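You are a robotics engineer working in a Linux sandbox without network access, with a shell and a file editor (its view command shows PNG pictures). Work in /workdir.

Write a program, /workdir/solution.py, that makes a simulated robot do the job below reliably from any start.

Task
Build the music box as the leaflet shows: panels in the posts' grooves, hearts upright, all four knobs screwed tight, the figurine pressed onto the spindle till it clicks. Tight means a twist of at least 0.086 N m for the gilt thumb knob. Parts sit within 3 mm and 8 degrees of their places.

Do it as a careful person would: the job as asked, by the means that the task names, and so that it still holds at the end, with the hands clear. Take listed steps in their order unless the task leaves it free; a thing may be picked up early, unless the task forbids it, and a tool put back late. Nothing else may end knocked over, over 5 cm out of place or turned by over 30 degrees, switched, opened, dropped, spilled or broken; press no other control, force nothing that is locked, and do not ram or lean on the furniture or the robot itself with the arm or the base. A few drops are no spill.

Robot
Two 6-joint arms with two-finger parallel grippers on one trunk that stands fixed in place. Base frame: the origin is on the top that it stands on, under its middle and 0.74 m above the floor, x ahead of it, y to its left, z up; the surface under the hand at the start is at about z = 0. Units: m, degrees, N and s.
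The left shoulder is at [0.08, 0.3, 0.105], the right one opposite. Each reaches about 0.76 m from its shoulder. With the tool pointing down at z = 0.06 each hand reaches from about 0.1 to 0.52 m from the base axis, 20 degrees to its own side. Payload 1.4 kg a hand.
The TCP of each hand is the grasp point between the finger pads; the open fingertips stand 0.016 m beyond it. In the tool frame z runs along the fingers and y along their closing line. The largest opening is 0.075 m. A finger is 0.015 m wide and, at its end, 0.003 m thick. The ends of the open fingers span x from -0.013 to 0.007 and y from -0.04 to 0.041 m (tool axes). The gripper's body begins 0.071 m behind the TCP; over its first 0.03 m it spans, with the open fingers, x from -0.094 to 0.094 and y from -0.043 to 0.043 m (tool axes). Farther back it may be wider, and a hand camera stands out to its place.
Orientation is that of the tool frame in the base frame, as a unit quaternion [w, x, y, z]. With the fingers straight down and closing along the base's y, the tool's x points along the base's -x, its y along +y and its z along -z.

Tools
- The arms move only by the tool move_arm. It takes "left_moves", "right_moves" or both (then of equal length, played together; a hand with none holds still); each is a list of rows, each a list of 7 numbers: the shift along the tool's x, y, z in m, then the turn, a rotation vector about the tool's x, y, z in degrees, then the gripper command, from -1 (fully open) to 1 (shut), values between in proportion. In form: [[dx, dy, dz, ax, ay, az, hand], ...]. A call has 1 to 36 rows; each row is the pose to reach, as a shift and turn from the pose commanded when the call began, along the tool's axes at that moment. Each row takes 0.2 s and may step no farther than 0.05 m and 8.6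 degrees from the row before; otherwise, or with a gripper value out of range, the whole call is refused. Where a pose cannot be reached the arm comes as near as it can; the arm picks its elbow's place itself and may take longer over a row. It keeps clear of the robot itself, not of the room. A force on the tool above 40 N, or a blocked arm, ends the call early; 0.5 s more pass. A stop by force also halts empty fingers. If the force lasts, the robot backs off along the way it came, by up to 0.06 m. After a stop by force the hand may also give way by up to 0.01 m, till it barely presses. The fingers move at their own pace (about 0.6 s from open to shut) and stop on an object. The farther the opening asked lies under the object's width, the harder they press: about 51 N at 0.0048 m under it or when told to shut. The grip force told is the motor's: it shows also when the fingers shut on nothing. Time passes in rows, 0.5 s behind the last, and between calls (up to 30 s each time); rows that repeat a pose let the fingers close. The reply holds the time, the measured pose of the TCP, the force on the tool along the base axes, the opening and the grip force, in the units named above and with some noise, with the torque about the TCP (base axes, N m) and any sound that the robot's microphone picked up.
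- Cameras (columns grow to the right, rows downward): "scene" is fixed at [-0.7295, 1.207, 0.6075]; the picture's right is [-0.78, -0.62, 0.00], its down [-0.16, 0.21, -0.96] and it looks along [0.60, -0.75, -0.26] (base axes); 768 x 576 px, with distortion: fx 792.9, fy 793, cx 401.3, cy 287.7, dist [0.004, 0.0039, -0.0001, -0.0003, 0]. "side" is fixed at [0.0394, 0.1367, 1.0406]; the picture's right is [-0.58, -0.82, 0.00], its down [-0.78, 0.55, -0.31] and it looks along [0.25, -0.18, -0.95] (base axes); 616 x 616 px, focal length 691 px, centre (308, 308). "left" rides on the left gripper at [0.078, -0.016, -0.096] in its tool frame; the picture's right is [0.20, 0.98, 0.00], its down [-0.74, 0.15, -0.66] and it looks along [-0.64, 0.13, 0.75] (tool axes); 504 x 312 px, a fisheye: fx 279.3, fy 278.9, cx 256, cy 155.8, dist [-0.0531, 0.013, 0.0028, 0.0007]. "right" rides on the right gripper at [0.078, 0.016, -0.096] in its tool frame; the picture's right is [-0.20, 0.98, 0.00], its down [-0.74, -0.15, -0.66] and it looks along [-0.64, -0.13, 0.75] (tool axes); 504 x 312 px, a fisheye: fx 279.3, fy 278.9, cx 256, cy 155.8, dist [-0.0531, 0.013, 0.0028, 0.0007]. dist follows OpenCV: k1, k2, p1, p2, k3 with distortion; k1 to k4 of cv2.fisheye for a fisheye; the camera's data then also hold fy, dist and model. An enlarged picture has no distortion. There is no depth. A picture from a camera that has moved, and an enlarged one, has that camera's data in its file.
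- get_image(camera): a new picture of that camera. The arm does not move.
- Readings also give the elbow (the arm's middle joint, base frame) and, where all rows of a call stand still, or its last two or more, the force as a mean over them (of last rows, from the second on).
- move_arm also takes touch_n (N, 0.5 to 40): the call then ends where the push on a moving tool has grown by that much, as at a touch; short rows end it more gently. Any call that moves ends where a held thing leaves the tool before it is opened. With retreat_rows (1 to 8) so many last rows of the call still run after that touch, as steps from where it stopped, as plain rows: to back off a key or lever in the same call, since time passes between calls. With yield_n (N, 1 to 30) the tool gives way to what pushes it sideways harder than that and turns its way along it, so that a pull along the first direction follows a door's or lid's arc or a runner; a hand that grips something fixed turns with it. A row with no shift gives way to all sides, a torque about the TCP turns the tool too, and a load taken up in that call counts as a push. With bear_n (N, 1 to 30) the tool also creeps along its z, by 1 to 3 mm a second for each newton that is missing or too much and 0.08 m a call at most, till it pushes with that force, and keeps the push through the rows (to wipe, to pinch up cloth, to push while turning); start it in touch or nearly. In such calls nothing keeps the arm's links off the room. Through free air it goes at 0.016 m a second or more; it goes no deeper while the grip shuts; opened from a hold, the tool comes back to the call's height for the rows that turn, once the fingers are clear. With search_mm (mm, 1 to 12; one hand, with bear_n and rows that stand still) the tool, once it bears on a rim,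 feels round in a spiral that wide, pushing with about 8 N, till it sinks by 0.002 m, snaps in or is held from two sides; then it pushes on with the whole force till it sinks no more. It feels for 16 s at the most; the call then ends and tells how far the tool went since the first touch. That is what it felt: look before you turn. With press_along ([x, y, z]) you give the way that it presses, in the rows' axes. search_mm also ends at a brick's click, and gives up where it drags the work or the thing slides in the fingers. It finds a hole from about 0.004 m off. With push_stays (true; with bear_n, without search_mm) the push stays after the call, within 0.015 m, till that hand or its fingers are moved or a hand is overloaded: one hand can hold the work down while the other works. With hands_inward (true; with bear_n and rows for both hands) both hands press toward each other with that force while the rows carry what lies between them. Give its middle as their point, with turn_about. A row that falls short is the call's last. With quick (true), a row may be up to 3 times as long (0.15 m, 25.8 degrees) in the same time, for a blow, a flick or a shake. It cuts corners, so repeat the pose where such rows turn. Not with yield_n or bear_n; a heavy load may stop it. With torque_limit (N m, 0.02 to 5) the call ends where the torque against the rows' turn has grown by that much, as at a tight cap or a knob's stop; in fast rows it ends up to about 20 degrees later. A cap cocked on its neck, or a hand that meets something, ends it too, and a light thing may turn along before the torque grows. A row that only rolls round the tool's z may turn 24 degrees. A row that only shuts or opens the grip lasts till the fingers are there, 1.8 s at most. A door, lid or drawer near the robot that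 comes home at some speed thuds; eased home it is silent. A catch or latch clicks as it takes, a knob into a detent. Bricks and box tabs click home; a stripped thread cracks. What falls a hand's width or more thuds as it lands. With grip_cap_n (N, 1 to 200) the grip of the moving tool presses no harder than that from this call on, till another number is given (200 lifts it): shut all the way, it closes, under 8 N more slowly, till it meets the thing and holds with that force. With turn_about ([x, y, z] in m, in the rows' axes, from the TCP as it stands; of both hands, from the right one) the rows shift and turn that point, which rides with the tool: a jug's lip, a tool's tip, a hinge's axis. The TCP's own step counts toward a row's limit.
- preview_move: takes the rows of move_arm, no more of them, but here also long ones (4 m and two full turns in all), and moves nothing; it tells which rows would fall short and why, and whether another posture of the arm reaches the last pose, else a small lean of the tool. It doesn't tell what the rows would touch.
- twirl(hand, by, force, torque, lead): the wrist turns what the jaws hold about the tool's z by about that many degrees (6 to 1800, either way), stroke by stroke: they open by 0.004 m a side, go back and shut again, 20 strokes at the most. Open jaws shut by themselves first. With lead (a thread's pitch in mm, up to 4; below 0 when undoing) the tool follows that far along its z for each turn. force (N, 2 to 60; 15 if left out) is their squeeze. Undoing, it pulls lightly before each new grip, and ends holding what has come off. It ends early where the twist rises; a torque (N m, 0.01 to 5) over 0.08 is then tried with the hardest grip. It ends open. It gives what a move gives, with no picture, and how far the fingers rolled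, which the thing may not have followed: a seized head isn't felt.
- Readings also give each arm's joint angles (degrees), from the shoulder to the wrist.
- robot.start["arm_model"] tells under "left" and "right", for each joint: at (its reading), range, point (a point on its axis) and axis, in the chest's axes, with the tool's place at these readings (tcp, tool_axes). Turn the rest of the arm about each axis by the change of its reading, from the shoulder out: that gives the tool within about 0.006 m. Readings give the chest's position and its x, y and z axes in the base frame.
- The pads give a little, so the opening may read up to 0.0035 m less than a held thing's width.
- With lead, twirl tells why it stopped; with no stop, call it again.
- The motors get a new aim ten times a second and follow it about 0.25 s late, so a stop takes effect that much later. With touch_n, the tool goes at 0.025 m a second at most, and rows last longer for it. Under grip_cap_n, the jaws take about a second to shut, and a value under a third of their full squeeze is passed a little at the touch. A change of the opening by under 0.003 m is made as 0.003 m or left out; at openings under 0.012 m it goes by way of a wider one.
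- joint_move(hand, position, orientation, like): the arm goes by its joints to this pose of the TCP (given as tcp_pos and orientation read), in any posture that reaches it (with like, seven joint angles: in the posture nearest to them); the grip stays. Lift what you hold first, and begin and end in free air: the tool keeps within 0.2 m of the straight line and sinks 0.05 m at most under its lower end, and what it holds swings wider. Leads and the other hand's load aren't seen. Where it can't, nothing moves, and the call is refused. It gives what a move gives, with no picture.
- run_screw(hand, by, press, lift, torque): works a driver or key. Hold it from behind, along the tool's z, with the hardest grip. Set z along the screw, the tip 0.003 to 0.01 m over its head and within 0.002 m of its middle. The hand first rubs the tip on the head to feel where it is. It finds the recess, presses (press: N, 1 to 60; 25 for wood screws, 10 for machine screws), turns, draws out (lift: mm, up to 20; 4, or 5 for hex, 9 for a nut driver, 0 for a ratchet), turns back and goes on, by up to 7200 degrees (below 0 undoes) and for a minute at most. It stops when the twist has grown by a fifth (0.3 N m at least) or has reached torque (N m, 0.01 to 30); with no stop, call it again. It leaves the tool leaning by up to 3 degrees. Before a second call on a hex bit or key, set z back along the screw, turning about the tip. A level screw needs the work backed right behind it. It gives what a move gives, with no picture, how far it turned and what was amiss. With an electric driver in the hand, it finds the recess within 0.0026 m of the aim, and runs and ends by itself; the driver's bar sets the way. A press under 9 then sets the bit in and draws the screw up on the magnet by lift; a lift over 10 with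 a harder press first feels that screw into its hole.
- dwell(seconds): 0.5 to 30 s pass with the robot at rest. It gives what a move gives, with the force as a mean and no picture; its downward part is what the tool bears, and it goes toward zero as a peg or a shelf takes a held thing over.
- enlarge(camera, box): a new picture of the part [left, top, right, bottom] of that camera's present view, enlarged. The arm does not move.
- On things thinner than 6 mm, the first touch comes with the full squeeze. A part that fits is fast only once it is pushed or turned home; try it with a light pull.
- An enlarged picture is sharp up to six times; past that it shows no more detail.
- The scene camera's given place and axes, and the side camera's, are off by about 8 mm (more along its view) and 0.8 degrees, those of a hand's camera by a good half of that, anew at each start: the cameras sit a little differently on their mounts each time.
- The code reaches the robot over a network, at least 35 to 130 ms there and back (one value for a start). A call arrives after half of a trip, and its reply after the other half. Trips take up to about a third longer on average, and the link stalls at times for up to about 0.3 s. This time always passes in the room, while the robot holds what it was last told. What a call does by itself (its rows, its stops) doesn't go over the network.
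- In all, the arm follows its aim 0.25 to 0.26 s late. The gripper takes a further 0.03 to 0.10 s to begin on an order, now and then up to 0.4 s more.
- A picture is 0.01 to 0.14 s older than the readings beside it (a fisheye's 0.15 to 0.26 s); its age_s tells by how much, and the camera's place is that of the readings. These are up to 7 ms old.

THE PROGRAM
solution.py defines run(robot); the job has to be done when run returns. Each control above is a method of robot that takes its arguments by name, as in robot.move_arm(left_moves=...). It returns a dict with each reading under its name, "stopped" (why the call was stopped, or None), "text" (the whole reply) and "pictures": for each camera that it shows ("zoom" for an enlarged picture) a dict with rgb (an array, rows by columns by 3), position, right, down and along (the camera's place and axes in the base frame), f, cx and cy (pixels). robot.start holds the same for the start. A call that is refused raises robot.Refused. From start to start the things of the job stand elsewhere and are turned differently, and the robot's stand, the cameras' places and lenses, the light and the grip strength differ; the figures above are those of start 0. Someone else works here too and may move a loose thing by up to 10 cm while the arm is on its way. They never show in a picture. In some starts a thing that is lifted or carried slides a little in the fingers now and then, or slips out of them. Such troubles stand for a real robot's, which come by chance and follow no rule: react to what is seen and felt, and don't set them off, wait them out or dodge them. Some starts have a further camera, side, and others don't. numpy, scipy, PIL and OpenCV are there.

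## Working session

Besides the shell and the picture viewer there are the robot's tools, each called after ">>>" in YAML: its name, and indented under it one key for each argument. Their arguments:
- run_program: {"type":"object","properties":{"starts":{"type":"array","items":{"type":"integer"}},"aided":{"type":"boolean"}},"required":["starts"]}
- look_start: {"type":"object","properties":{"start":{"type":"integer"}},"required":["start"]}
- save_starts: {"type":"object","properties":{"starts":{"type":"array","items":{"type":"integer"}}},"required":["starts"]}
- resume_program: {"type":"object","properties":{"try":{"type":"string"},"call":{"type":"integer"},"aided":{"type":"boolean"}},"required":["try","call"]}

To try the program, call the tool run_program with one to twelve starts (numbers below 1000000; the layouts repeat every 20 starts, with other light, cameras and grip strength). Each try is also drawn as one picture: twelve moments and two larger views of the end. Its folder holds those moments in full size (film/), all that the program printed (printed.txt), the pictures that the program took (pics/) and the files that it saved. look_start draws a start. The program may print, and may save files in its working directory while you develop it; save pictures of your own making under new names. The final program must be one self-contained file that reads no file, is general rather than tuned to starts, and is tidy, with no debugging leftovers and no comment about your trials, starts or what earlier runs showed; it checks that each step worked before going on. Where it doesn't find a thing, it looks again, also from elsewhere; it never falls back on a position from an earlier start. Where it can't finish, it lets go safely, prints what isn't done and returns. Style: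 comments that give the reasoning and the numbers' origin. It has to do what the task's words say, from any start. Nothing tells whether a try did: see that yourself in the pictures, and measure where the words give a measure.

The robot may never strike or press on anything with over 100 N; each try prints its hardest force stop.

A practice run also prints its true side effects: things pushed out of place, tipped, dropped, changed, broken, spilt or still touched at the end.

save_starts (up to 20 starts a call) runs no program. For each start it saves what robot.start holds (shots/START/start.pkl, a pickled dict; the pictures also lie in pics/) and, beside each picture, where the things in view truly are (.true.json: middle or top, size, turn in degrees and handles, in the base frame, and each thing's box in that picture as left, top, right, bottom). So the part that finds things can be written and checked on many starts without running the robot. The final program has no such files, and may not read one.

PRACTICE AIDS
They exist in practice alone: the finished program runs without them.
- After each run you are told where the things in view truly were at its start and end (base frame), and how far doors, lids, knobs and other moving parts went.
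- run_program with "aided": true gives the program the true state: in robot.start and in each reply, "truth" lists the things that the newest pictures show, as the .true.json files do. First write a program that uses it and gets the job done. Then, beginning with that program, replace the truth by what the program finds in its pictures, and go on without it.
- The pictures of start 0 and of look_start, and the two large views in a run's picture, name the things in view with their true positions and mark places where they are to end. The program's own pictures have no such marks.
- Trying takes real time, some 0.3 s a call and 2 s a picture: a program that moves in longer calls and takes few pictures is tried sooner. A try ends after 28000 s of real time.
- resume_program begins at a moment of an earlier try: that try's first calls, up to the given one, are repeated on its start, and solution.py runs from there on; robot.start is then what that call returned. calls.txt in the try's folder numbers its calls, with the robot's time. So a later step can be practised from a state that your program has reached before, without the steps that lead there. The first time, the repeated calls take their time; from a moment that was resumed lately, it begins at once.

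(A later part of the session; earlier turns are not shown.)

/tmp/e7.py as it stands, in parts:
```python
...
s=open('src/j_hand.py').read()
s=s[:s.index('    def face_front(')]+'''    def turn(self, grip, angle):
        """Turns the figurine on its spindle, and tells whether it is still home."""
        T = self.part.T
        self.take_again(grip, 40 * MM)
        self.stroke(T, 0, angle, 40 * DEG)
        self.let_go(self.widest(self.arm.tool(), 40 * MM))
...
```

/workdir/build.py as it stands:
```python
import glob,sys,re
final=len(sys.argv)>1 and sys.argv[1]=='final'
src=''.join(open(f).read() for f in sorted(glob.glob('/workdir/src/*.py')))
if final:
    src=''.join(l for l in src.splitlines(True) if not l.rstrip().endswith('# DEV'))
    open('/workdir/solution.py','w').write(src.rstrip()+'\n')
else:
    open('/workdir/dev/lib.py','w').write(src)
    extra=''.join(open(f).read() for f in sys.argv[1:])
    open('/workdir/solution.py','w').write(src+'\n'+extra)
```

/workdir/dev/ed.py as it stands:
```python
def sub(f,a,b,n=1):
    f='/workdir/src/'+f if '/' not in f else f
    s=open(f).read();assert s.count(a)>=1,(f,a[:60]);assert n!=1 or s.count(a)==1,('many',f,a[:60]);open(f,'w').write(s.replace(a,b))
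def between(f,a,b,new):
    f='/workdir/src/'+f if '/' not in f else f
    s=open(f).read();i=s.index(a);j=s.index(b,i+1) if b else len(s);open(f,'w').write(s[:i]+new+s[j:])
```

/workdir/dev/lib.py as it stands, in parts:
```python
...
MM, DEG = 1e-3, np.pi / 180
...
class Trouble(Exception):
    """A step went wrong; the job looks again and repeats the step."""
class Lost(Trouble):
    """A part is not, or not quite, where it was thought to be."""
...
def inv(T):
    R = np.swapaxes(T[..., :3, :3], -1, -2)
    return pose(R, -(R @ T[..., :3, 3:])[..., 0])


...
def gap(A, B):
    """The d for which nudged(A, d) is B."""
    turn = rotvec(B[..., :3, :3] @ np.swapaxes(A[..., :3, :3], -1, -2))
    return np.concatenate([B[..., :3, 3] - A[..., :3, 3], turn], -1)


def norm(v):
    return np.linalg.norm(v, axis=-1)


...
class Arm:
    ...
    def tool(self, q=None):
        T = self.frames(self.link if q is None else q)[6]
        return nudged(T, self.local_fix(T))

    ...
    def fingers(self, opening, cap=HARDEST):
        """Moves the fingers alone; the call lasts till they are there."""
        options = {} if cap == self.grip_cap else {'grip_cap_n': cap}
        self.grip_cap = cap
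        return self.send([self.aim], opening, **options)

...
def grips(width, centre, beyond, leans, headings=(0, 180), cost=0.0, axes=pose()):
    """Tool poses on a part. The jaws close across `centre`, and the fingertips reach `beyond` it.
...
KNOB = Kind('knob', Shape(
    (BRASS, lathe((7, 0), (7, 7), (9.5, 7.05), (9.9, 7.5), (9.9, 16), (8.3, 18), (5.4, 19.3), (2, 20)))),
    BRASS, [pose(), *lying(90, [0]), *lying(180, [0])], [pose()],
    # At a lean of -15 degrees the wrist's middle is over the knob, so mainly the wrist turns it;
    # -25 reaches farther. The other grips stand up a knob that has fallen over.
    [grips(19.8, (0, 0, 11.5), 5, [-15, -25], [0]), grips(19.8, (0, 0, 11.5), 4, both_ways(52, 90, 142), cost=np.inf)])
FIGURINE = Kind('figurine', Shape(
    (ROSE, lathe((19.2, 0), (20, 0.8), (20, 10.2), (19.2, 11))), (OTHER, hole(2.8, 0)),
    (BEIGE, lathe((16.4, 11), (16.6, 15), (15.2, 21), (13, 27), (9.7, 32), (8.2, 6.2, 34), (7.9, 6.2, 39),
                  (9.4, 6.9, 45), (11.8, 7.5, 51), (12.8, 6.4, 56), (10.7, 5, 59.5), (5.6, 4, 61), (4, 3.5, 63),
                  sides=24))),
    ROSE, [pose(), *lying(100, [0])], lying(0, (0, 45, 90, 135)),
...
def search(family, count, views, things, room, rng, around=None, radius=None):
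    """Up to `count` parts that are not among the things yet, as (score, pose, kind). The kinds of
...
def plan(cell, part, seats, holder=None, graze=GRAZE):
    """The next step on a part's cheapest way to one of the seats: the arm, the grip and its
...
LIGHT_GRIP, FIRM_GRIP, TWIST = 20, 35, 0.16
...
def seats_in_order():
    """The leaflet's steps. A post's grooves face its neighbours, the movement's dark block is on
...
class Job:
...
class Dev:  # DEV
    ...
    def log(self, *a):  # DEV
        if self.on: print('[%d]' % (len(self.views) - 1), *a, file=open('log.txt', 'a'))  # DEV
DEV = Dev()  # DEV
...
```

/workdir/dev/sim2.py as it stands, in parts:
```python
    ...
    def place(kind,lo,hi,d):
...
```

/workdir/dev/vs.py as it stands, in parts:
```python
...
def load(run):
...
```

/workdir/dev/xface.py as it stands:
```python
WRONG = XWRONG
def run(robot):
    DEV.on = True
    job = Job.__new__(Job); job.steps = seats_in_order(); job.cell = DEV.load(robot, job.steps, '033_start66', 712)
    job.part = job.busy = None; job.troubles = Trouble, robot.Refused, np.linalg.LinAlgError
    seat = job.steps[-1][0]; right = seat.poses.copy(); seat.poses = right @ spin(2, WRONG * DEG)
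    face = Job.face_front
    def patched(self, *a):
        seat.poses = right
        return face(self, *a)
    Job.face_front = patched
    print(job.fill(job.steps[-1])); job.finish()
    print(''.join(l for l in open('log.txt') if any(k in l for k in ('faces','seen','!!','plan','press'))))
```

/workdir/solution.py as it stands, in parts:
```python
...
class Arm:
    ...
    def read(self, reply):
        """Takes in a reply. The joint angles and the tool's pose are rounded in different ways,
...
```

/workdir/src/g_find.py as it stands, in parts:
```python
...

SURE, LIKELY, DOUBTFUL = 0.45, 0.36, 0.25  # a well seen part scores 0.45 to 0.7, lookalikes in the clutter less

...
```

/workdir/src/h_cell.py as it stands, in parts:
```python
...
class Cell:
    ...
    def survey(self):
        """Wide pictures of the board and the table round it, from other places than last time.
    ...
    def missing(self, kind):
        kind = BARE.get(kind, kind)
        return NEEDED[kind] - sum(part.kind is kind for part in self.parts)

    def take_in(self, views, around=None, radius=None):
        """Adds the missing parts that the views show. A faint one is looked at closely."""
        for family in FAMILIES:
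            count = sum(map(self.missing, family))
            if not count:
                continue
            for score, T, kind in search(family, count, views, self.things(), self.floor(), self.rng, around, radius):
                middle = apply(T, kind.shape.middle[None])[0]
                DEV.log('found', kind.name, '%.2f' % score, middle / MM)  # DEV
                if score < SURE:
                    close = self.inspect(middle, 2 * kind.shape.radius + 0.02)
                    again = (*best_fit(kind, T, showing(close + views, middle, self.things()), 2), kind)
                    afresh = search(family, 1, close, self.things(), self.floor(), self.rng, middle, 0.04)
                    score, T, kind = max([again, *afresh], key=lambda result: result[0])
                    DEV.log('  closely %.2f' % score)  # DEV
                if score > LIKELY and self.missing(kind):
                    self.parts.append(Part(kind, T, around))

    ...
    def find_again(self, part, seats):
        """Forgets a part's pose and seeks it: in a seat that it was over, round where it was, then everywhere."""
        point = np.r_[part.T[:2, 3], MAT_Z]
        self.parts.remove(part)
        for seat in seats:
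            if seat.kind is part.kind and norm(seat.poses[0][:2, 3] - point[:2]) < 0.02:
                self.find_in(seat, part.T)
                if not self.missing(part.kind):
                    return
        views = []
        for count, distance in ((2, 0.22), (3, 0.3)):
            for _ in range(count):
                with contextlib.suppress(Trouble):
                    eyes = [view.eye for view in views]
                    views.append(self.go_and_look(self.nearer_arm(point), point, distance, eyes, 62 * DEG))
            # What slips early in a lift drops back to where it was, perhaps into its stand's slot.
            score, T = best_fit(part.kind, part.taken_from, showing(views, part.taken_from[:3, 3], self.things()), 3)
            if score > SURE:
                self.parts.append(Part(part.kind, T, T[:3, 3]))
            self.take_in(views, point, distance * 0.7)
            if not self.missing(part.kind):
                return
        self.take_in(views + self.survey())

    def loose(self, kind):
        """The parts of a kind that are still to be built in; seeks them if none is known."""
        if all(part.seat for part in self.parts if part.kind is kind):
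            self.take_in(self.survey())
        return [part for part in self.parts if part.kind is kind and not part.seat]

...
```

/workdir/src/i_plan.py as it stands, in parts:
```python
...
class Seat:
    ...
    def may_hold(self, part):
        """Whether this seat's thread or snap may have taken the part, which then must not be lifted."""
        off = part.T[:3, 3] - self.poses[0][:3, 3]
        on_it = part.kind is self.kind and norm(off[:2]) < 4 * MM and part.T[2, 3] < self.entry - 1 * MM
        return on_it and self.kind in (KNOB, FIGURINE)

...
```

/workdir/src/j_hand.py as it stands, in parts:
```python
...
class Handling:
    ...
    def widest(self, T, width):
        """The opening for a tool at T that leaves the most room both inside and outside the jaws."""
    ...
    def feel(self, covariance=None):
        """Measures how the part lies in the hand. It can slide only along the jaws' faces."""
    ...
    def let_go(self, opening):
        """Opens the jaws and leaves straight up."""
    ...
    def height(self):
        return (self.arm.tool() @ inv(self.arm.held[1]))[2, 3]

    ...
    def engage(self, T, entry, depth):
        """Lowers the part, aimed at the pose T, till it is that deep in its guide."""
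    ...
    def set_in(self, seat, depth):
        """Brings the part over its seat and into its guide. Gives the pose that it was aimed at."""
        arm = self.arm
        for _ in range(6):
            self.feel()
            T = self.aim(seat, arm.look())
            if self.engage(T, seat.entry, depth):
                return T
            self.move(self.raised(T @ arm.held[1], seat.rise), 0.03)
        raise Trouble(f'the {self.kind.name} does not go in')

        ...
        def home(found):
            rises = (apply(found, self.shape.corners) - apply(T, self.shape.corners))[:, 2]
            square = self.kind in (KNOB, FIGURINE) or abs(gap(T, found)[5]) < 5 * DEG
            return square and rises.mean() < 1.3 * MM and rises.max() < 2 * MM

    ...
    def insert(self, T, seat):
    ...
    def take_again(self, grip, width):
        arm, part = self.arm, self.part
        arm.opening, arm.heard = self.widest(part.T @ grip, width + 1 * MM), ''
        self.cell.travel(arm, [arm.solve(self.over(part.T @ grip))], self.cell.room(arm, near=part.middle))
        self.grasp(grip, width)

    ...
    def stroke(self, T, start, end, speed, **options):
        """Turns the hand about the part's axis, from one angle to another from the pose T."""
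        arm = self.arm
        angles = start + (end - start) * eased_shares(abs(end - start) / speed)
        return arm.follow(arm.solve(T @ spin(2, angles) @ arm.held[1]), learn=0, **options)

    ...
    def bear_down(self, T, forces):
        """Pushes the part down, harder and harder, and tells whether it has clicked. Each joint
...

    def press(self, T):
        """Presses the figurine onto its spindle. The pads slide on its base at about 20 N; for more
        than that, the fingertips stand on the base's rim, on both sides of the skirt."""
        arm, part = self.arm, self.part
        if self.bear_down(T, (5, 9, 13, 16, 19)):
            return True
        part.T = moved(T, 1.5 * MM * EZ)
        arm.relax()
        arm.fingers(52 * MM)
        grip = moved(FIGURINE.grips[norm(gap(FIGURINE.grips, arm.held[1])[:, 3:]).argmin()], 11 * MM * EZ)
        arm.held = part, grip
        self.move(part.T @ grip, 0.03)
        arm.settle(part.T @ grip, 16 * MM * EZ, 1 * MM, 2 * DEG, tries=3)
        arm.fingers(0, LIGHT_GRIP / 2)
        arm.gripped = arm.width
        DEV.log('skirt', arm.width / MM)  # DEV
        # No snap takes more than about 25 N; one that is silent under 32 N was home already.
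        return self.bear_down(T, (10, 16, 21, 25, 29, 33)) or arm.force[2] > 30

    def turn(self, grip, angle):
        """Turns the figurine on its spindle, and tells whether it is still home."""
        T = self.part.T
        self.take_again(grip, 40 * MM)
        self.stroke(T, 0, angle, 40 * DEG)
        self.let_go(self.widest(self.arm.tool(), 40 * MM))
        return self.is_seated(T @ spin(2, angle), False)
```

View /workdir/v/m40.png

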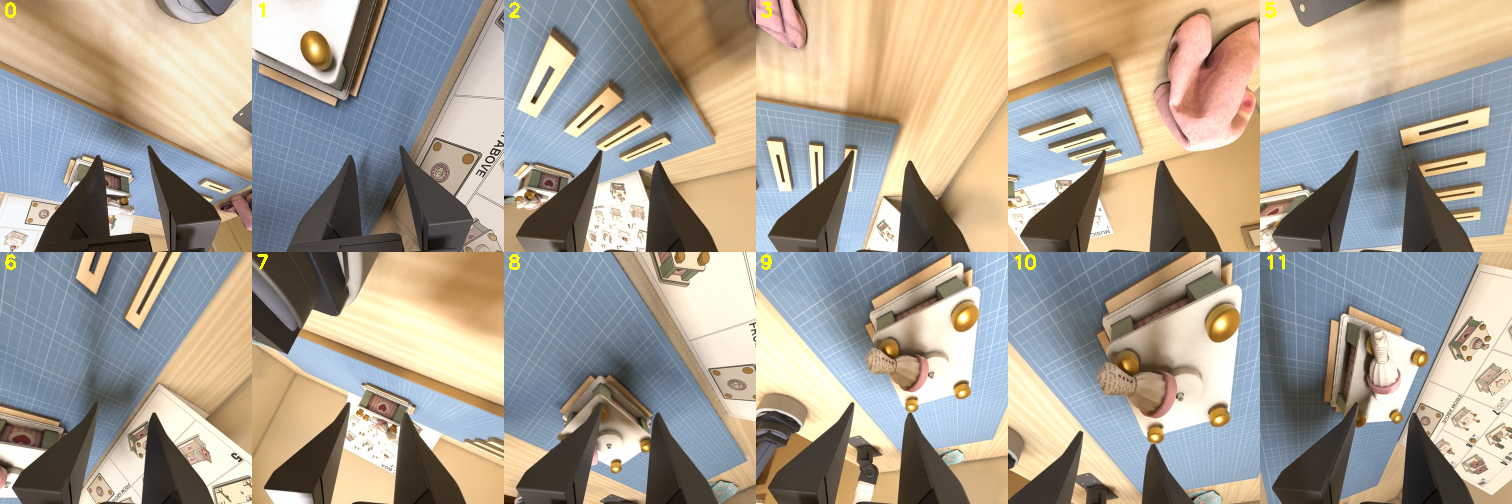

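```bash
cd /workdir && python3 - <<'E'
import glob,re
for f in sorted(glob.glob('runs/0[23]*_start*/log.txt')):
    kind=None;s=''
    for l in open(f):
        m=re.search(r'== plan (\w+)',l)
        if m: kind=m.group(1)
        if kind=='figurine':
            m=re.search(r'engage: sank (\S+)',l)
            if m: s+=' '+m.group(1)
            m=re.search(r'press (\d+) left (\S+)',l)
            if m: s+=' P%s:%s'%m.groups()
            if 'HEARD' in l and 'snap' in l: s+=' *'
    if s: print(f[5:16],s[:110])
E
grep -h -B1 closely runs/0[23]*_start*/log.txt | grep -v "^--" | paste - - | sed 's/\[[0-9]*\]//g; s/  */ /g' | cut -c1-70 | sort -k2,2 | awk '{print $2,$3,$4,$NF}' | tr '\n' ';'
```

```text
025_start2/  5.6 P6:0.8 P11:0.3 P16:-0.9 P21:-1.9 P26:-4.1 P31:-9.5 P6:-0.3 P11:-1.0 P16:-1.5 P21:-2.5 P26:-5.7 P31:-8.7 P
026_start0/  4.0 P5:0.8 P9:0.1 * P13:-1.5
027_start24  6.4 * P5:-0.6
030_start45  5.1 P5:0.6 * P9:-0.9
030_start46  1.1 1.1 1.4 2.7 P5:0.6 P9:-0.3 * P13:-1.9
030_start50  5.3 P5:0.9 * P9:-0.7
032_start21  5.9 * P5:-0.3
032_start27  5.7 P5:0.9 P9:0.2 P13:-0.2 * P16:-1.5
032_start32  4.1 P5:0.7 P9:-0.0 * P13:-1.7
032_start37  5.4 P5:1.2 * P9:0.1
032_start38  3.3 P5:-0.3 * P9:-1.9
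032_start56  1.3 3.5 P5:1.6 * P9:-0.4
033_start43  3.1 P5:1.5 * P9:-0.2
033_start44  4.4 P5:0.3 P9:-0.6 * P13:-2.3
033_start59  3.8 P5:1.1 P9:0.3 * P13:-1.1
033_start65  4.0 P5:1.4 * P9:-0.1
033_start66  2.3 P5:0.7 * P9:-1.0
033_start70  5.9 P5:0.6 P9:0.1 * P13:-1.3
035_start51  3.9 P5:1.6 * P9:0.0
035_start53  4.8 P5:0.9 P9:0.2 * P13:-1.1
035_start54  5.6 P5:0.7 * P9:-0.8
035_start55  5.5 P5:0.9 * P9:-0.3
035_start64  5.7 * P5:-0.7
038_start66  -1.1 -1.2 4.5 P5:-0.3 * P9:-2.7
039_start66  0.8 1.6 P5:-1.4 * P9:-3.7
deck 0.34 [ 0.46;deck 0.39 [ 0.49;figurine 0.41 [ 0.41;figurine 0.41 [ 0.41;figurine 0.42 [ 0.46;figurine 0.42 [ 0.52;figurine 0.43 [ 0.42;knob 0.38 [ 0.56;knob 0.43 [ 0.66;left [-0.4 -0.5 0;long panel 0.26 0.23;long panel 0.28 0.05;long panel 0.30 0.27;long panel 0.34 0.09;movement 0.28 [114.6 0.57;movement 0.42 [ 0.48;movement 0.43 [ 0.52;movement 0.43 [ 0.55;movement 0.43 [133.4 0.56;movement 0.44 [ 0.44;movement 0.44 [ 0.47;movement 0.44 [ 0.49;post 0.30 [-174.9 0.50;right [-0. 1.7 0.1;short panel 0.26 0.18;short panel 0.26 0.57;short panel 0.28 0.26;short panel 0.31 0.57;short panel 0.35 0.07;short panel 0.41 0.50;short panel 0.44 0.42;
```

```bash
cd /workdir && cat > /tmp/e8.py <<'E'
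import sys
sys.path.insert(0,'dev')
from ed import *
sub('j_hand.py','''            if self.engage(T, seat.entry, depth):
''','''            if self.engage(T, seat.entry, depth) and (self.kind is not FIGURINE or self.on_spindle(T)):
''')
sub('j_hand.py','''    def press(self, T):''','''    def on_spindle(self, T):
        """A light push takes the figurine down to its snap, within a millimetre of its place. One
        that only tilts on the spindle's tip stays 4 mm higher or more."""
        return self.bear_down(T, [5]) or self.height() < T[2, 3] + 2.5 * MM

    def press(self, T):''')
sub('j_hand.py','''        if self.bear_down(T, (5, 9, 13, 16, 19)):
            return True
''','''        if self.bear_down(T, (5, 9, 13, 16, 19)):
            return True
        with contextlib.suppress(Trouble):  # it may well have slid
            self.feel()
        if self.height() > T[2, 3] + 3 * MM:
            raise Trouble('the figurine is not on its spindle')
''')
sub('j_hand.py','''        arm.gripped = arm.width
        DEV.log('skirt', arm.width / MM)  # DEV
''','''        arm.gripped = arm.width
        DEV.log('skirt', arm.width / MM)  # DEV
        if not 24 * MM < arm.width < 37 * MM:
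            raise Lost('the fingers missed the skirt')
''')
sub('i_plan.py','''        on_it = part.kind is self.kind and norm(off[:2]) < 4 * MM and part.T[2, 3] < self.entry - 1 * MM
        return on_it and self.kind in (KNOB, FIGURINE)''','''        depth = {KNOB: 1 * MM, FIGURINE: 3.5 * MM}.get(self.kind, np.inf)
        return part.kind is self.kind and norm(off[:2]) < 4 * MM and part.T[2, 3] < self.entry - depth''')
sub('g_find.py','''SURE, LIKELY, DOUBTFUL = 0.45, 0.36, 0.25  # a well seen part scores 0.45 to 0.7, lookalikes in the clutter less''',
'''# A well seen part scores 0.45 to 0.7; lookalikes in the clutter stay under 0.3 in close pictures.
SURE, LIKELY, FAINT, DOUBTFUL = 0.45, 0.36, 0.3, 0.25''')
sub('h_cell.py','''    def take_in(self, views, around=None, radius=None):''','''    def take_in(self, views, around=None, radius=None, least=LIKELY):''')
sub('h_cell.py','''                if score > LIKELY and self.missing(kind):''','''                if score > least and self.missing(kind):''')
sub('h_cell.py','''        self.take_in(views + self.survey())''','''        self.take_in(views + self.survey(), least=FAINT)''')
sub('h_cell.py','''            self.take_in(self.survey())''','''            self.take_in(self.survey(), least=FAINT)''')
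E
python3 /tmp/e8.py; sed 's/XWRONG/165/' dev/xface.py > /tmp/xf.py; cat >> /tmp/xf.py <<'E'
def _yaw(h, tag):
    r = h.arm.robot.get_image(camera=h.arm.name)
    print(tag, [t['yaw'] for t in r['truth'] if 'figurine' in t['name']], 'hand %.0f' % (gap(h.T0, h.arm.tool())[5] / DEG), h.arm.motor / DEG, h.arm.width, h.arm.reply[h.arm.name + '_ft_torque'])
def _turn(self, grip, angle):
    T = self.part.T
    self.take_again(grip, 40 * MM); self.T0 = self.arm.tool(); _yaw(self, 'gripped %.0f' % (angle / DEG))
    print(self.stroke(T, 0, angle, 40 * DEG)); _yaw(self, 'turned')
    self.let_go(self.widest(self.arm.tool(), 40 * MM)); _yaw(self, 'free')
    self.arm.robot.dwell(seconds=5); _yaw(self, 'later')
    raise Trouble('end')
Handling.turn = _turn
_bd = Handling.bear_down
Handling.bear_down = lambda self, T, forces: _bd(self, T, [2] if forces[0] == 5 and len(forces) > 1 else [3] if forces[0] == 5 else forces)
E
python3 build.py /tmp/xf.py
```

```text
(no output)
```

>>> resume_program:
  try: "033_start66"
  call: 712
  aided: true

```text
start 66: the program ran to its end; ended at 1582 s after 51 calls; force stops 0; side effects: none; picture: runs/041_start66/film.png
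truly, at the start (base frame, m): musical movement middle [0.379, 0.216, 0.054], turned 71.0 degrees; grooved corner post middle [0.423, 0.033, 0.043], turned 81.0 degrees; grooved corner post middle [0.443, 0.196, 0.043], turned 5.0 degrees; grooved corner post middle [0.134, 0.19, 0.01], turned -82.0 degrees; grooved corner post middle [0.2, -0.021, 0.043], turned -156.0 degrees; long striped panel middle [0.42, 0.34, 0.041], turned -90.0 degrees; long striped panel middle [0.36, 0.34, 0.041], turned -90.0 degrees; short striped panel middle [0.3, 0.34, 0.041], turned -90.0 degrees; short striped panel middle [0.24, 0.34, 0.041], turned -90.0 degrees; music box deck middle [0.449, -0.345, 0.027], turned -28.0 degrees; gilt thumb knob middle [0.27, -0.12, 0.028], turned -90.0 degrees; gilt thumb knob middle [0.27, -0.175, 0.028], turned -90.0 degrees; gilt thumb knob middle [0.27, -0.23, 0.028], turned -90.0 degrees; gilt thumb knob middle [0.27, -0.285, 0.028], turned -90.0 degrees; turntable figurine middle [0.319, -0.344, 0.034], turned 175.0 degrees; rose-print napkin middle [0.29, -0.523, 0.018], its own corners [[0.259, -0.455, 0.001], [0.165, -0.549, 0.003], [0.4, -0.551, 0.001], [0.365, -0.447, 0.002]], 27% lying open
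truly, at the end (base frame, m): grooved corner post middle [0.382, 0.077, 0.053], turned 179.0 degrees; grooved corner post middle [0.308, -0.017, 0.053], turned 0.0 degrees; grooved corner post middle [0.31, 0.078, 0.053], turned -90.0 degrees; long striped panel middle [0.309, 0.031, 0.054], turned -91.0 degrees; music box deck middle [0.345, 0.03, 0.086], turned 89.0 degrees; gilt thumb knob middle [0.382, 0.077, 0.093], turned -46.0 degrees; gilt thumb knob middle [0.309, -0.018, 0.093], turned 6.0 degrees; gilt thumb knob middle [0.381, -0.019, 0.093], turned 26.0 degrees; gilt thumb knob middle [0.31, 0.078, 0.093], turned -147.0 degrees; turntable figurine middle [0.345, 0.03, 0.127], turned 20.0 degrees; rose-print napkin middle [0.29, -0.523, 0.018], its own corners [[0.259, -0.455, 0.001], [0.165, -0.549, 0.003], [0.4, -0.551, 0.001], [0.365, -0.447, 0.002]], 27% lying open; pink baby t-shirt middle [0.268, 0.576, 0.034], its own corners (two of the hem, then the upper outer ends) [[0.22, 0.537, 0.002], [0.251, 0.554, 0.002], [0.348, 0.525, 0.006], [0.231, 0.666, 0.001]], the middle of its top edge [0.348, 0.619, 0.008], 23% lying open
gripped -127 [76.0] hand 0 [ 42.9  24.   76.3  71.8 100.7  59.8] 0.0384 [0.01, -0.06, -0.03]
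None
turned [20.0] hand -124 [ 41.5  25.1  74.7  74.3  73.7 -64. ] 0.0384 [0.06, -0.04, 0.15]
free [20.0] hand -124 [ 41.3  24.2  61.3  86.2  73.7 -64.6] 0.0684 [-0.02, -0.02, 0.07]
later [20.0] hand -124 [ 41.3  24.2  61.3  86.2  73.7 -64.6] 0.0684 [-0.02, -0.02, 0.07]
Setback: end
True
[-1] == plan figurine right 1.4 seat lean 15 > 15 t=1482
[1] == plan figurine right 1.5 seat lean 15 > 15 t=1502
[3] press 3 left -0.8 [4.4 2.1 6.5] [ 0.4  1.6  0.8  0.8 -0.8  0.2]
[3] press 2 left -1.3 [5.9 2.5 9.1] [ 1.5  0.7  1.3  0.3 -0.9  0.2]
[4] press 10 left -2.8 [-0.5 -0.6 11. ] [-1.1  2.4  2.8  1.4  1.1 -0.3]
[7] seen 0.44 [-0.2  0.  -0.1  0.2 -0.1  2.2]
[7] faces 167.2
[8] !! trouble Trouble('end')
```

```bash
cd /workdir && python3 - <<'E'
import sys
sys.path.insert(0,'dev')
from ed import *
sub('j_hand.py','''        """Turns the figurine on its spindle, and tells whether it is still home."""''','''        """Turns the figurine on its spindle, and tells whether it is still home. It follows the
        hand only up to some 15 degrees a second."""''')
sub('j_hand.py','''self.stroke(T, 0, angle, 40 * DEG)''','''self.stroke(T, 0, angle, 8 * DEG)''')
E
sed 's/XWRONG/165/' dev/xface.py > /tmp/xf.py; python3 build.py /tmp/xf.py
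```

```text
(no output)
```

>>> resume_program:
  try: "033_start66"
  call: 712

```text
start 66: the program ran to its end; ended at 1617 s after 58 calls; force stops 0; side effects: none; picture: runs/042_start66/film.png
truly, at the start (base frame, m): musical movement middle [0.379, 0.216, 0.054], turned 71.0 degrees; grooved corner post middle [0.423, 0.033, 0.043], turned 81.0 degrees; grooved corner post middle [0.443, 0.196, 0.043], turned 5.0 degrees; grooved corner post middle [0.134, 0.19, 0.01], turned -82.0 degrees; grooved corner post middle [0.2, -0.021, 0.043], turned -156.0 degrees; long striped panel middle [0.42, 0.34, 0.041], turned -90.0 degrees; long striped panel middle [0.36, 0.34, 0.041], turned -90.0 degrees; short striped panel middle [0.3, 0.34, 0.041], turned -90.0 degrees; short striped panel middle [0.24, 0.34, 0.041], turned -90.0 degrees; music box deck middle [0.449, -0.345, 0.027], turned -28.0 degrees; gilt thumb knob middle [0.27, -0.12, 0.028], turned -90.0 degrees; gilt thumb knob middle [0.27, -0.175, 0.028], turned -90.0 degrees; gilt thumb knob middle [0.27, -0.23, 0.028], turned -90.0 degrees; gilt thumb knob middle [0.27, -0.285, 0.028], turned -90.0 degrees; turntable figurine middle [0.319, -0.344, 0.034], turned 175.0 degrees; rose-print napkin middle [0.29, -0.523, 0.018], its own corners [[0.259, -0.455, 0.001], [0.165, -0.549, 0.003], [0.4, -0.551, 0.001], [0.365, -0.447, 0.002]], 27% lying open
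truly, at the end (base frame, m): grooved corner post middle [0.308, -0.017, 0.053], turned 0.0 degrees; long striped panel middle [0.309, 0.031, 0.054], turned -91.0 degrees; music box deck middle [0.345, 0.03, 0.086], turned 89.0 degrees; gilt thumb knob middle [0.382, 0.078, 0.093], turned -46.0 degrees; gilt thumb knob middle [0.309, -0.018, 0.093], turned 6.0 degrees; gilt thumb knob middle [0.381, -0.018, 0.093], turned 26.0 degrees; gilt thumb knob middle [0.31, 0.078, 0.093], turned -147.0 degrees; turntable figurine middle [0.345, 0.03, 0.127], turned -88.0 degrees; rose-print napkin middle [0.29, -0.523, 0.018], its own corners [[0.259, -0.455, 0.001], [0.165, -0.549, 0.003], [0.4, -0.551, 0.001], [0.365, -0.447, 0.002]], 27% lying open; pink baby t-shirt middle [0.268, 0.576, 0.034], its own corners (two of the hem, then the upper outer ends) [[0.22, 0.537, 0.002], [0.251, 0.554, 0.002], [0.348, 0.525, 0.006], [0.231, 0.666, 0.001]], the middle of its top edge [0.348, 0.619, 0.008], 23% lying open
True
[-1] == plan figurine right 1.4 seat lean 15 > 15 t=1482
[1] == plan figurine right 1.5 seat lean 15 > 15 t=1502
[3] press 5 left -1.5 [ 5.9  2.8 10.5] [ 0.2  1.   1.5  0.3 -0.8  0.3]
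[3] press 5 left -1.7 [ 5.4  2.5 10.7] [ 0.2  1.1  1.7  0.1 -0.7  0.3]
[3] press 9 left -3.4 [ 1.5  0.1 11.2] [ 0.4  1.2  3.4  0.1 -0.6  0.3]
[6] seen 0.44 [-0.3  0.3  0.3  0.3 -0.1  0.4]
[6] faces 165.4
[10] seen 0.49 [ 0.1  0.3  0.4  0.2 -0.1  0.8]
[10] faces 40.7
[14] seen 0.49 [-0.  -0.   0.3  0.1 -0.   1.7]
[14] faces 1.7
```

```bash
cd /workdir; python3 - <<'E'
import glob,re,numpy as np
A=[]
for f in sorted(glob.glob('runs/03[0235]_start*/log.txt')):
    cur=[]
    for l in open(f):
        m=re.search(r'tighten (\S+) (.*) \[(.*)\]',l)
        if m: cur.append((float(m.group(1)),'torque' in m.group(2)))
        m=re.search(r'last \[(.*)\] (\S+)',l)
        if m: A.append((len(cur),cur[-1][0],float(m.group(1).split(',')[2]),float(m.group(2))));cur=[]
A=np.array(A);np.set_printoptions(precision=2,suppress=True,linewidth=160)
print(len(A));print('strokes',np.bincount(A[:,0].astype(int)));print('angle',np.sort(A[:,1]).round());print('last',np.sort(A[:,2]));print('grip',A[:,3].min(),A[:,3].max())
E
```

```text
84
strokes [ 0 84]
angle [ 3.  3.  3.  3.  4.  4.  4.  4.  4.  4.  4.  4.  4.  4.  4.  4.  4.  4.  4.  4.  4.  4.  4.  4.  5.  5.  5.  5.  5.  5.  5.  5.  5.  5.  5.  5.  5.  5.  5.
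  5.  5.  5.  5.  5.  6.  6.  6.  6.  6.  6.  6.  6.  6.  6.  6.  6.  6.  6.  6.  7.  7.  7.  7.  7.  7.  7.  7.  7.  8.  8.  8.  8.  8.  8.  9.  9.  9.  9.
 10. 11. 11. 12. 19. 33.]
last [0.16 0.16 0.16 0.17 0.17 0.18 0.19 0.19 0.19 0.19 0.2  0.2  0.21 0.21 0.21 0.21 0.21 0.21 0.21 0.22 0.22 0.22 0.22 0.22 0.22 0.22 0.22 0.22 0.22 0.22 0.23
 0.23 0.23 0.23 0.23 0.23 0.23 0.23 0.23 0.24 0.24 0.24 0.24 0.24 0.24 0.25 0.25 0.25 0.25 0.25 0.25 0.25 0.25 0.25 0.25 0.26 0.26 0.26 0.26 0.26 0.26 0.26
 0.26 0.26 0.26 0.27 0.27 0.27 0.27 0.27 0.27 0.27 0.27 0.28 0.28 0.28 0.29 0.29 0.29 0.29 0.29 0.29 0.3  0.31]
grip 29.0 34.9
```

```bash
cd /workdir && cat > /tmp/xk.py <<'E'
def run(robot):
    DEV.on = True
    job = Job.__new__(Job); job.steps = seats_in_order(); job.cell = cell = DEV.load(robot, job.steps, '033_start66', 712)
    for n, seat in enumerate(job.steps[5]):
        part = seat.part; part.T = cell.plinth @ seat.poses[0]
        arm, grip, width, T, _ = plan(cell, part, [seat])
        h = Handling(cell, arm, part); part.T = T; h.take_again(grip, width)
        arm.held = part, KNOB.grips[norm(gap(KNOB.grips, arm.held[1])[:, 3:]).argmin()]
        def yaw(tag, stopped=None):
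            t = arm.robot.get_image(camera=arm.name)['truth']
            t = min((k for k in t if 'knob' in k['name']), key=lambda k: norm(np.array(k['centre'][:2]) - (.345, .03) - T[:2, 3]))
            print(n, tag, t['yaw'], t['foot_top_z'], 'hand %.0f' % (gap(T, arm.tool() @ inv(arm.held[1]))[5] / DEG), 'torque', arm.reply[arm.name + '_ft_torque'][2], 'grip', arm.reply[arm.name + '_gripper_force'], stopped and stopped[:40])
        yaw('start')
        arm.fingers(34 * MM, LIGHT_GRIP); arm.fingers(0, LIGHT_GRIP)
        yaw('light', h.stroke(T, 0, -60 * DEG, 8 * DEG))
        arm.fingers(34 * MM); arm.fingers(0)
        if n % 2:
            yaw('undo', h.stroke(T, -60 * DEG, 0, 30 * DEG))
            yaw('free', h.stroke(T, 0, -90 * DEG, 30 * DEG, torque_limit=TWIST))
        else:
            yaw('hard', h.stroke(T, -60 * DEG, -90 * DEG, 8 * DEG))
        h.let_go(34 * MM)
E
python3 build.py /tmp/xk.py
```

```text
(no output)
```

>>> resume_program:
  try: "033_start66"
  call: 712
  aided: true

```text
start 66: the program ran to its end; ended at 1649 s after 88 calls; force stops 0; side effects: none; picture: runs/043_start66/film.png
truly, at the start (base frame, m): musical movement middle [0.379, 0.216, 0.054], turned 71.0 degrees; grooved corner post middle [0.423, 0.033, 0.043], turned 81.0 degrees; grooved corner post middle [0.443, 0.196, 0.043], turned 5.0 degrees; grooved corner post middle [0.134, 0.19, 0.01], turned -82.0 degrees; grooved corner post middle [0.2, -0.021, 0.043], turned -156.0 degrees; long striped panel middle [0.42, 0.34, 0.041], turned -90.0 degrees; long striped panel middle [0.36, 0.34, 0.041], turned -90.0 degrees; short striped panel middle [0.3, 0.34, 0.041], turned -90.0 degrees; short striped panel middle [0.24, 0.34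, 0.041], turned -90.0 degrees; music box deck middle [0.449, -0.345, 0.027], turned -28.0 degrees; gilt thumb knob middle [0.27, -0.12, 0.028], turned -90.0 degrees; gilt thumb knob middle [0.27, -0.175, 0.028], turned -90.0 degrees; gilt thumb knob middle [0.27, -0.23, 0.028], turned -90.0 degrees; gilt thumb knob middle [0.27, -0.285, 0.028], turned -90.0 degrees; turntable figurine middle [0.319, -0.344, 0.034], turned 175.0 degrees; rose-print napkin middle [0.29, -0.523, 0.018], its own corners [[0.259, -0.455, 0.001], [0.165, -0.549, 0.003], [0.4, -0.551, 0.001], [0.365, -0.447, 0.002]], 27% lying open
truly, at the end (base frame, m): musical movement middle [0.345, 0.03, 0.067], turned -90.0 degrees; grooved corner post middle [0.382, 0.078, 0.053], turned 180.0 degrees; grooved corner post middle [0.309, -0.017, 0.053], turned 0.0 degrees; grooved corner post middle [0.31, 0.079, 0.053], turned -90.0 degrees; long striped panel middle [0.31, 0.031, 0.054], turned -91.0 degrees; short striped panel middle [0.346, 0.079, 0.054], turned 179.0 degrees; music box deck middle [0.345, 0.03, 0.086], turned 89.0 degrees; gilt thumb knob middle [0.382, 0.078, 0.093], turned -59.0 degrees; gilt thumb knob middle [0.309, -0.018, 0.093], turned -9.0 degrees; gilt thumb knob middle [0.381, -0.018, 0.093], turned 26.0 degrees; gilt thumb knob middle [0.31, 0.078, 0.093], turned -144.0 degrees; turntable figurine middle [0.238, -0.089, 0.05], turned -75.0 degrees; music box plinth middle [0.345, 0.03, 0.055], turned -90.0 degrees; blue project board middle [0.345, 0.03, 0.015], turned -90.0 degrees; rose-print napkin middle [0.29, -0.523, 0.018], its own corners [[0.259, -0.455, 0.001], [0.165, -0.549, 0.003], [0.4, -0.551, 0.001], [0.365, -0.447, 0.002]], 27% lying open; music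 box leaflet middle [0.622, 0.03, 0.133], turned -90.0 degrees
0 start -46.0 [0.083, 0.103] hand -0 torque -0.05 grip 56.7 None
0 light -47.0 [0.083, 0.103] hand -59 torque 0.15 grip 16.7 None
0 hard -59.0 [0.083, 0.103] hand -88 torque 0.34 grip 57.1 None
1 start 26.0 [0.083, 0.103] hand 0 torque 0.05 grip 56.9 None
1 light 25.0 [0.083, 0.103] hand -59 torque 0.21 grip 17.1 None
1 undo 84.0 [0.083, 0.103] hand -0 torque -0.1 grip 56.7 None
1 free 26.0 [0.083, 0.103] hand -58 torque -0.21 grip 56.8 stopped in row 12 (right hand): the torq
2 start 7.0 [0.083, 0.103] hand -0 torque -0.06 grip 57.0 None
2 light 5.0 [0.083, 0.103] hand -59 torque 0.19 grip 17.0 None
2 hard -9.0 [0.083, 0.103] hand -88 torque 0.33 grip 57.5 None
3 start -146.0 [0.083, 0.103] hand -0 torque 0.01 grip 57.3 None
3 light -147.0 [0.083, 0.103] hand -59 torque 0.15 grip 16.2 None
3 undo -88.0 [0.083, 0.103] hand -0 torque -0.07 grip 56.9 None
3 free -145.0 [0.083, 0.103] hand -57 torque -0.26 grip 57.1 stopped in row 12 (left hand): the torqu
```

```bash
cd /workdir; python3 build.py >/dev/null; python3 build.py final; awk 'length>120' solution.py | wc -l; grep -c DEV solution.py; python3 - <<'E'
import ast,builtins,re
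src=open('/workdir/solution.py').read();t=ast.parse(src)
names={n.id for n in ast.walk(t) if isinstance(n,ast.Name) and isinstance(n.ctx,ast.Load)}
defined={n.id for n in ast.walk(t) if isinstance(n,ast.Name) and isinstance(n.ctx,ast.Store)}|{n.name for n in ast.walk(t) if isinstance(n,(ast.FunctionDef,ast.ClassDef))}|{a.arg for n in ast.walk(t) if isinstance(n,ast.arguments) for a in n.args+n.kwonlyargs+[x for x in (n.vararg,n.kwarg) if x]}|{(a.asname or a.name) for n in ast.walk(t) if isinstance(n,(ast.Import,ast.ImportFrom)) for a in n.names}|{n.name for n in ast.walk(t) if isinstance(n,ast.ExceptHandler)}
print('undefined',names-defined-set(dir(builtins)))
attrs={n.attr for n in ast.walk(t) if isinstance(n,ast.Attribute) and isinstance(n.ctx,ast.Load)}
print('unused',sorted(d for d in defined if d and d not in names and d not in attrs))
print('unused attrs',sorted({n.attr for n in ast.walk(t) if isinstance(n,ast.Attribute) and isinstance(n.ctx,ast.Store)}-attrs))
print(re.findall(r'\n\n\n\n+',src))
E
```

```text
0
0
undefined set()
unused ['ConvexHull', '_', '__init__', 'on_level']
unused attrs ['reply']
[]
```

```bash
cd /workdir && grep -n "ConvexHull" -r src/*.py; grep -n "on_level" -r src/*.py dev/*.py | head; grep -n "self.reply\|\.reply" -r src/*.py | head; wc -l src/*.py solution.py
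```

```text
src/a_base.py:24:from scipy.spatial import ConvexHull
src/b_view.py:60:    def on_level(self, uv, z):
dev/g1.py:22:        v=L[int(m[1])];c=v.on_level(v.size/2,.05)
dev/lib.py:173:    def on_level(self, uv, z):
src/c_arm.py:269:            self.reply = reply
src/c_arm.py:331:            DEV.log('short', (self.aim - self.motor) / DEG, self.force, self.reply['text'][:300])  # DEV
src/i_plan.py:185:    DEV.log('== plan', kind.name, arms[a].name, '%.1f' % total, 'seat' if goal[1] else 'regrip', 'lean %.0f > %.0f' % tuple(angle_between((P @ grips[g])[:3, 2], -EZ) / DEG for P in (part.T, goal[0])), 't=%d' % max(arm.reply['t'] for arm in arms))  # DEV
src/j_hand.py:95:        DEV.log('closed', '%.1f of %.1f' % (arm.width / MM, width / MM), arm.reply[arm.name + '_gripper_force'])  # DEV
src/j_hand.py:395:            DEV.log('tighten', (middle + 50 * DEG - at) / DEG, stopped, arm.reply[arm.name + '_ft_torque'])  # DEV
src/j_hand.py:401:                DEV.log('last', arm.reply[arm.name + '_ft_torque'], arm.reply[arm.name + '_gripper_force'])  # DEV
   113 src/a_base.py
   218 src/b_view.py
   385 src/c_arm.py
   165 src/d_shape.py
   159 src/e_parts.py
   107 src/f_room.py
   280 src/g_find.py
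   224 src/h_cell.py
   186 src/i_plan.py
   460 src/j_hand.py
   139 src/k_job.py
    35 src/z_dev.py
  2405 solution.py
  4876 total
```

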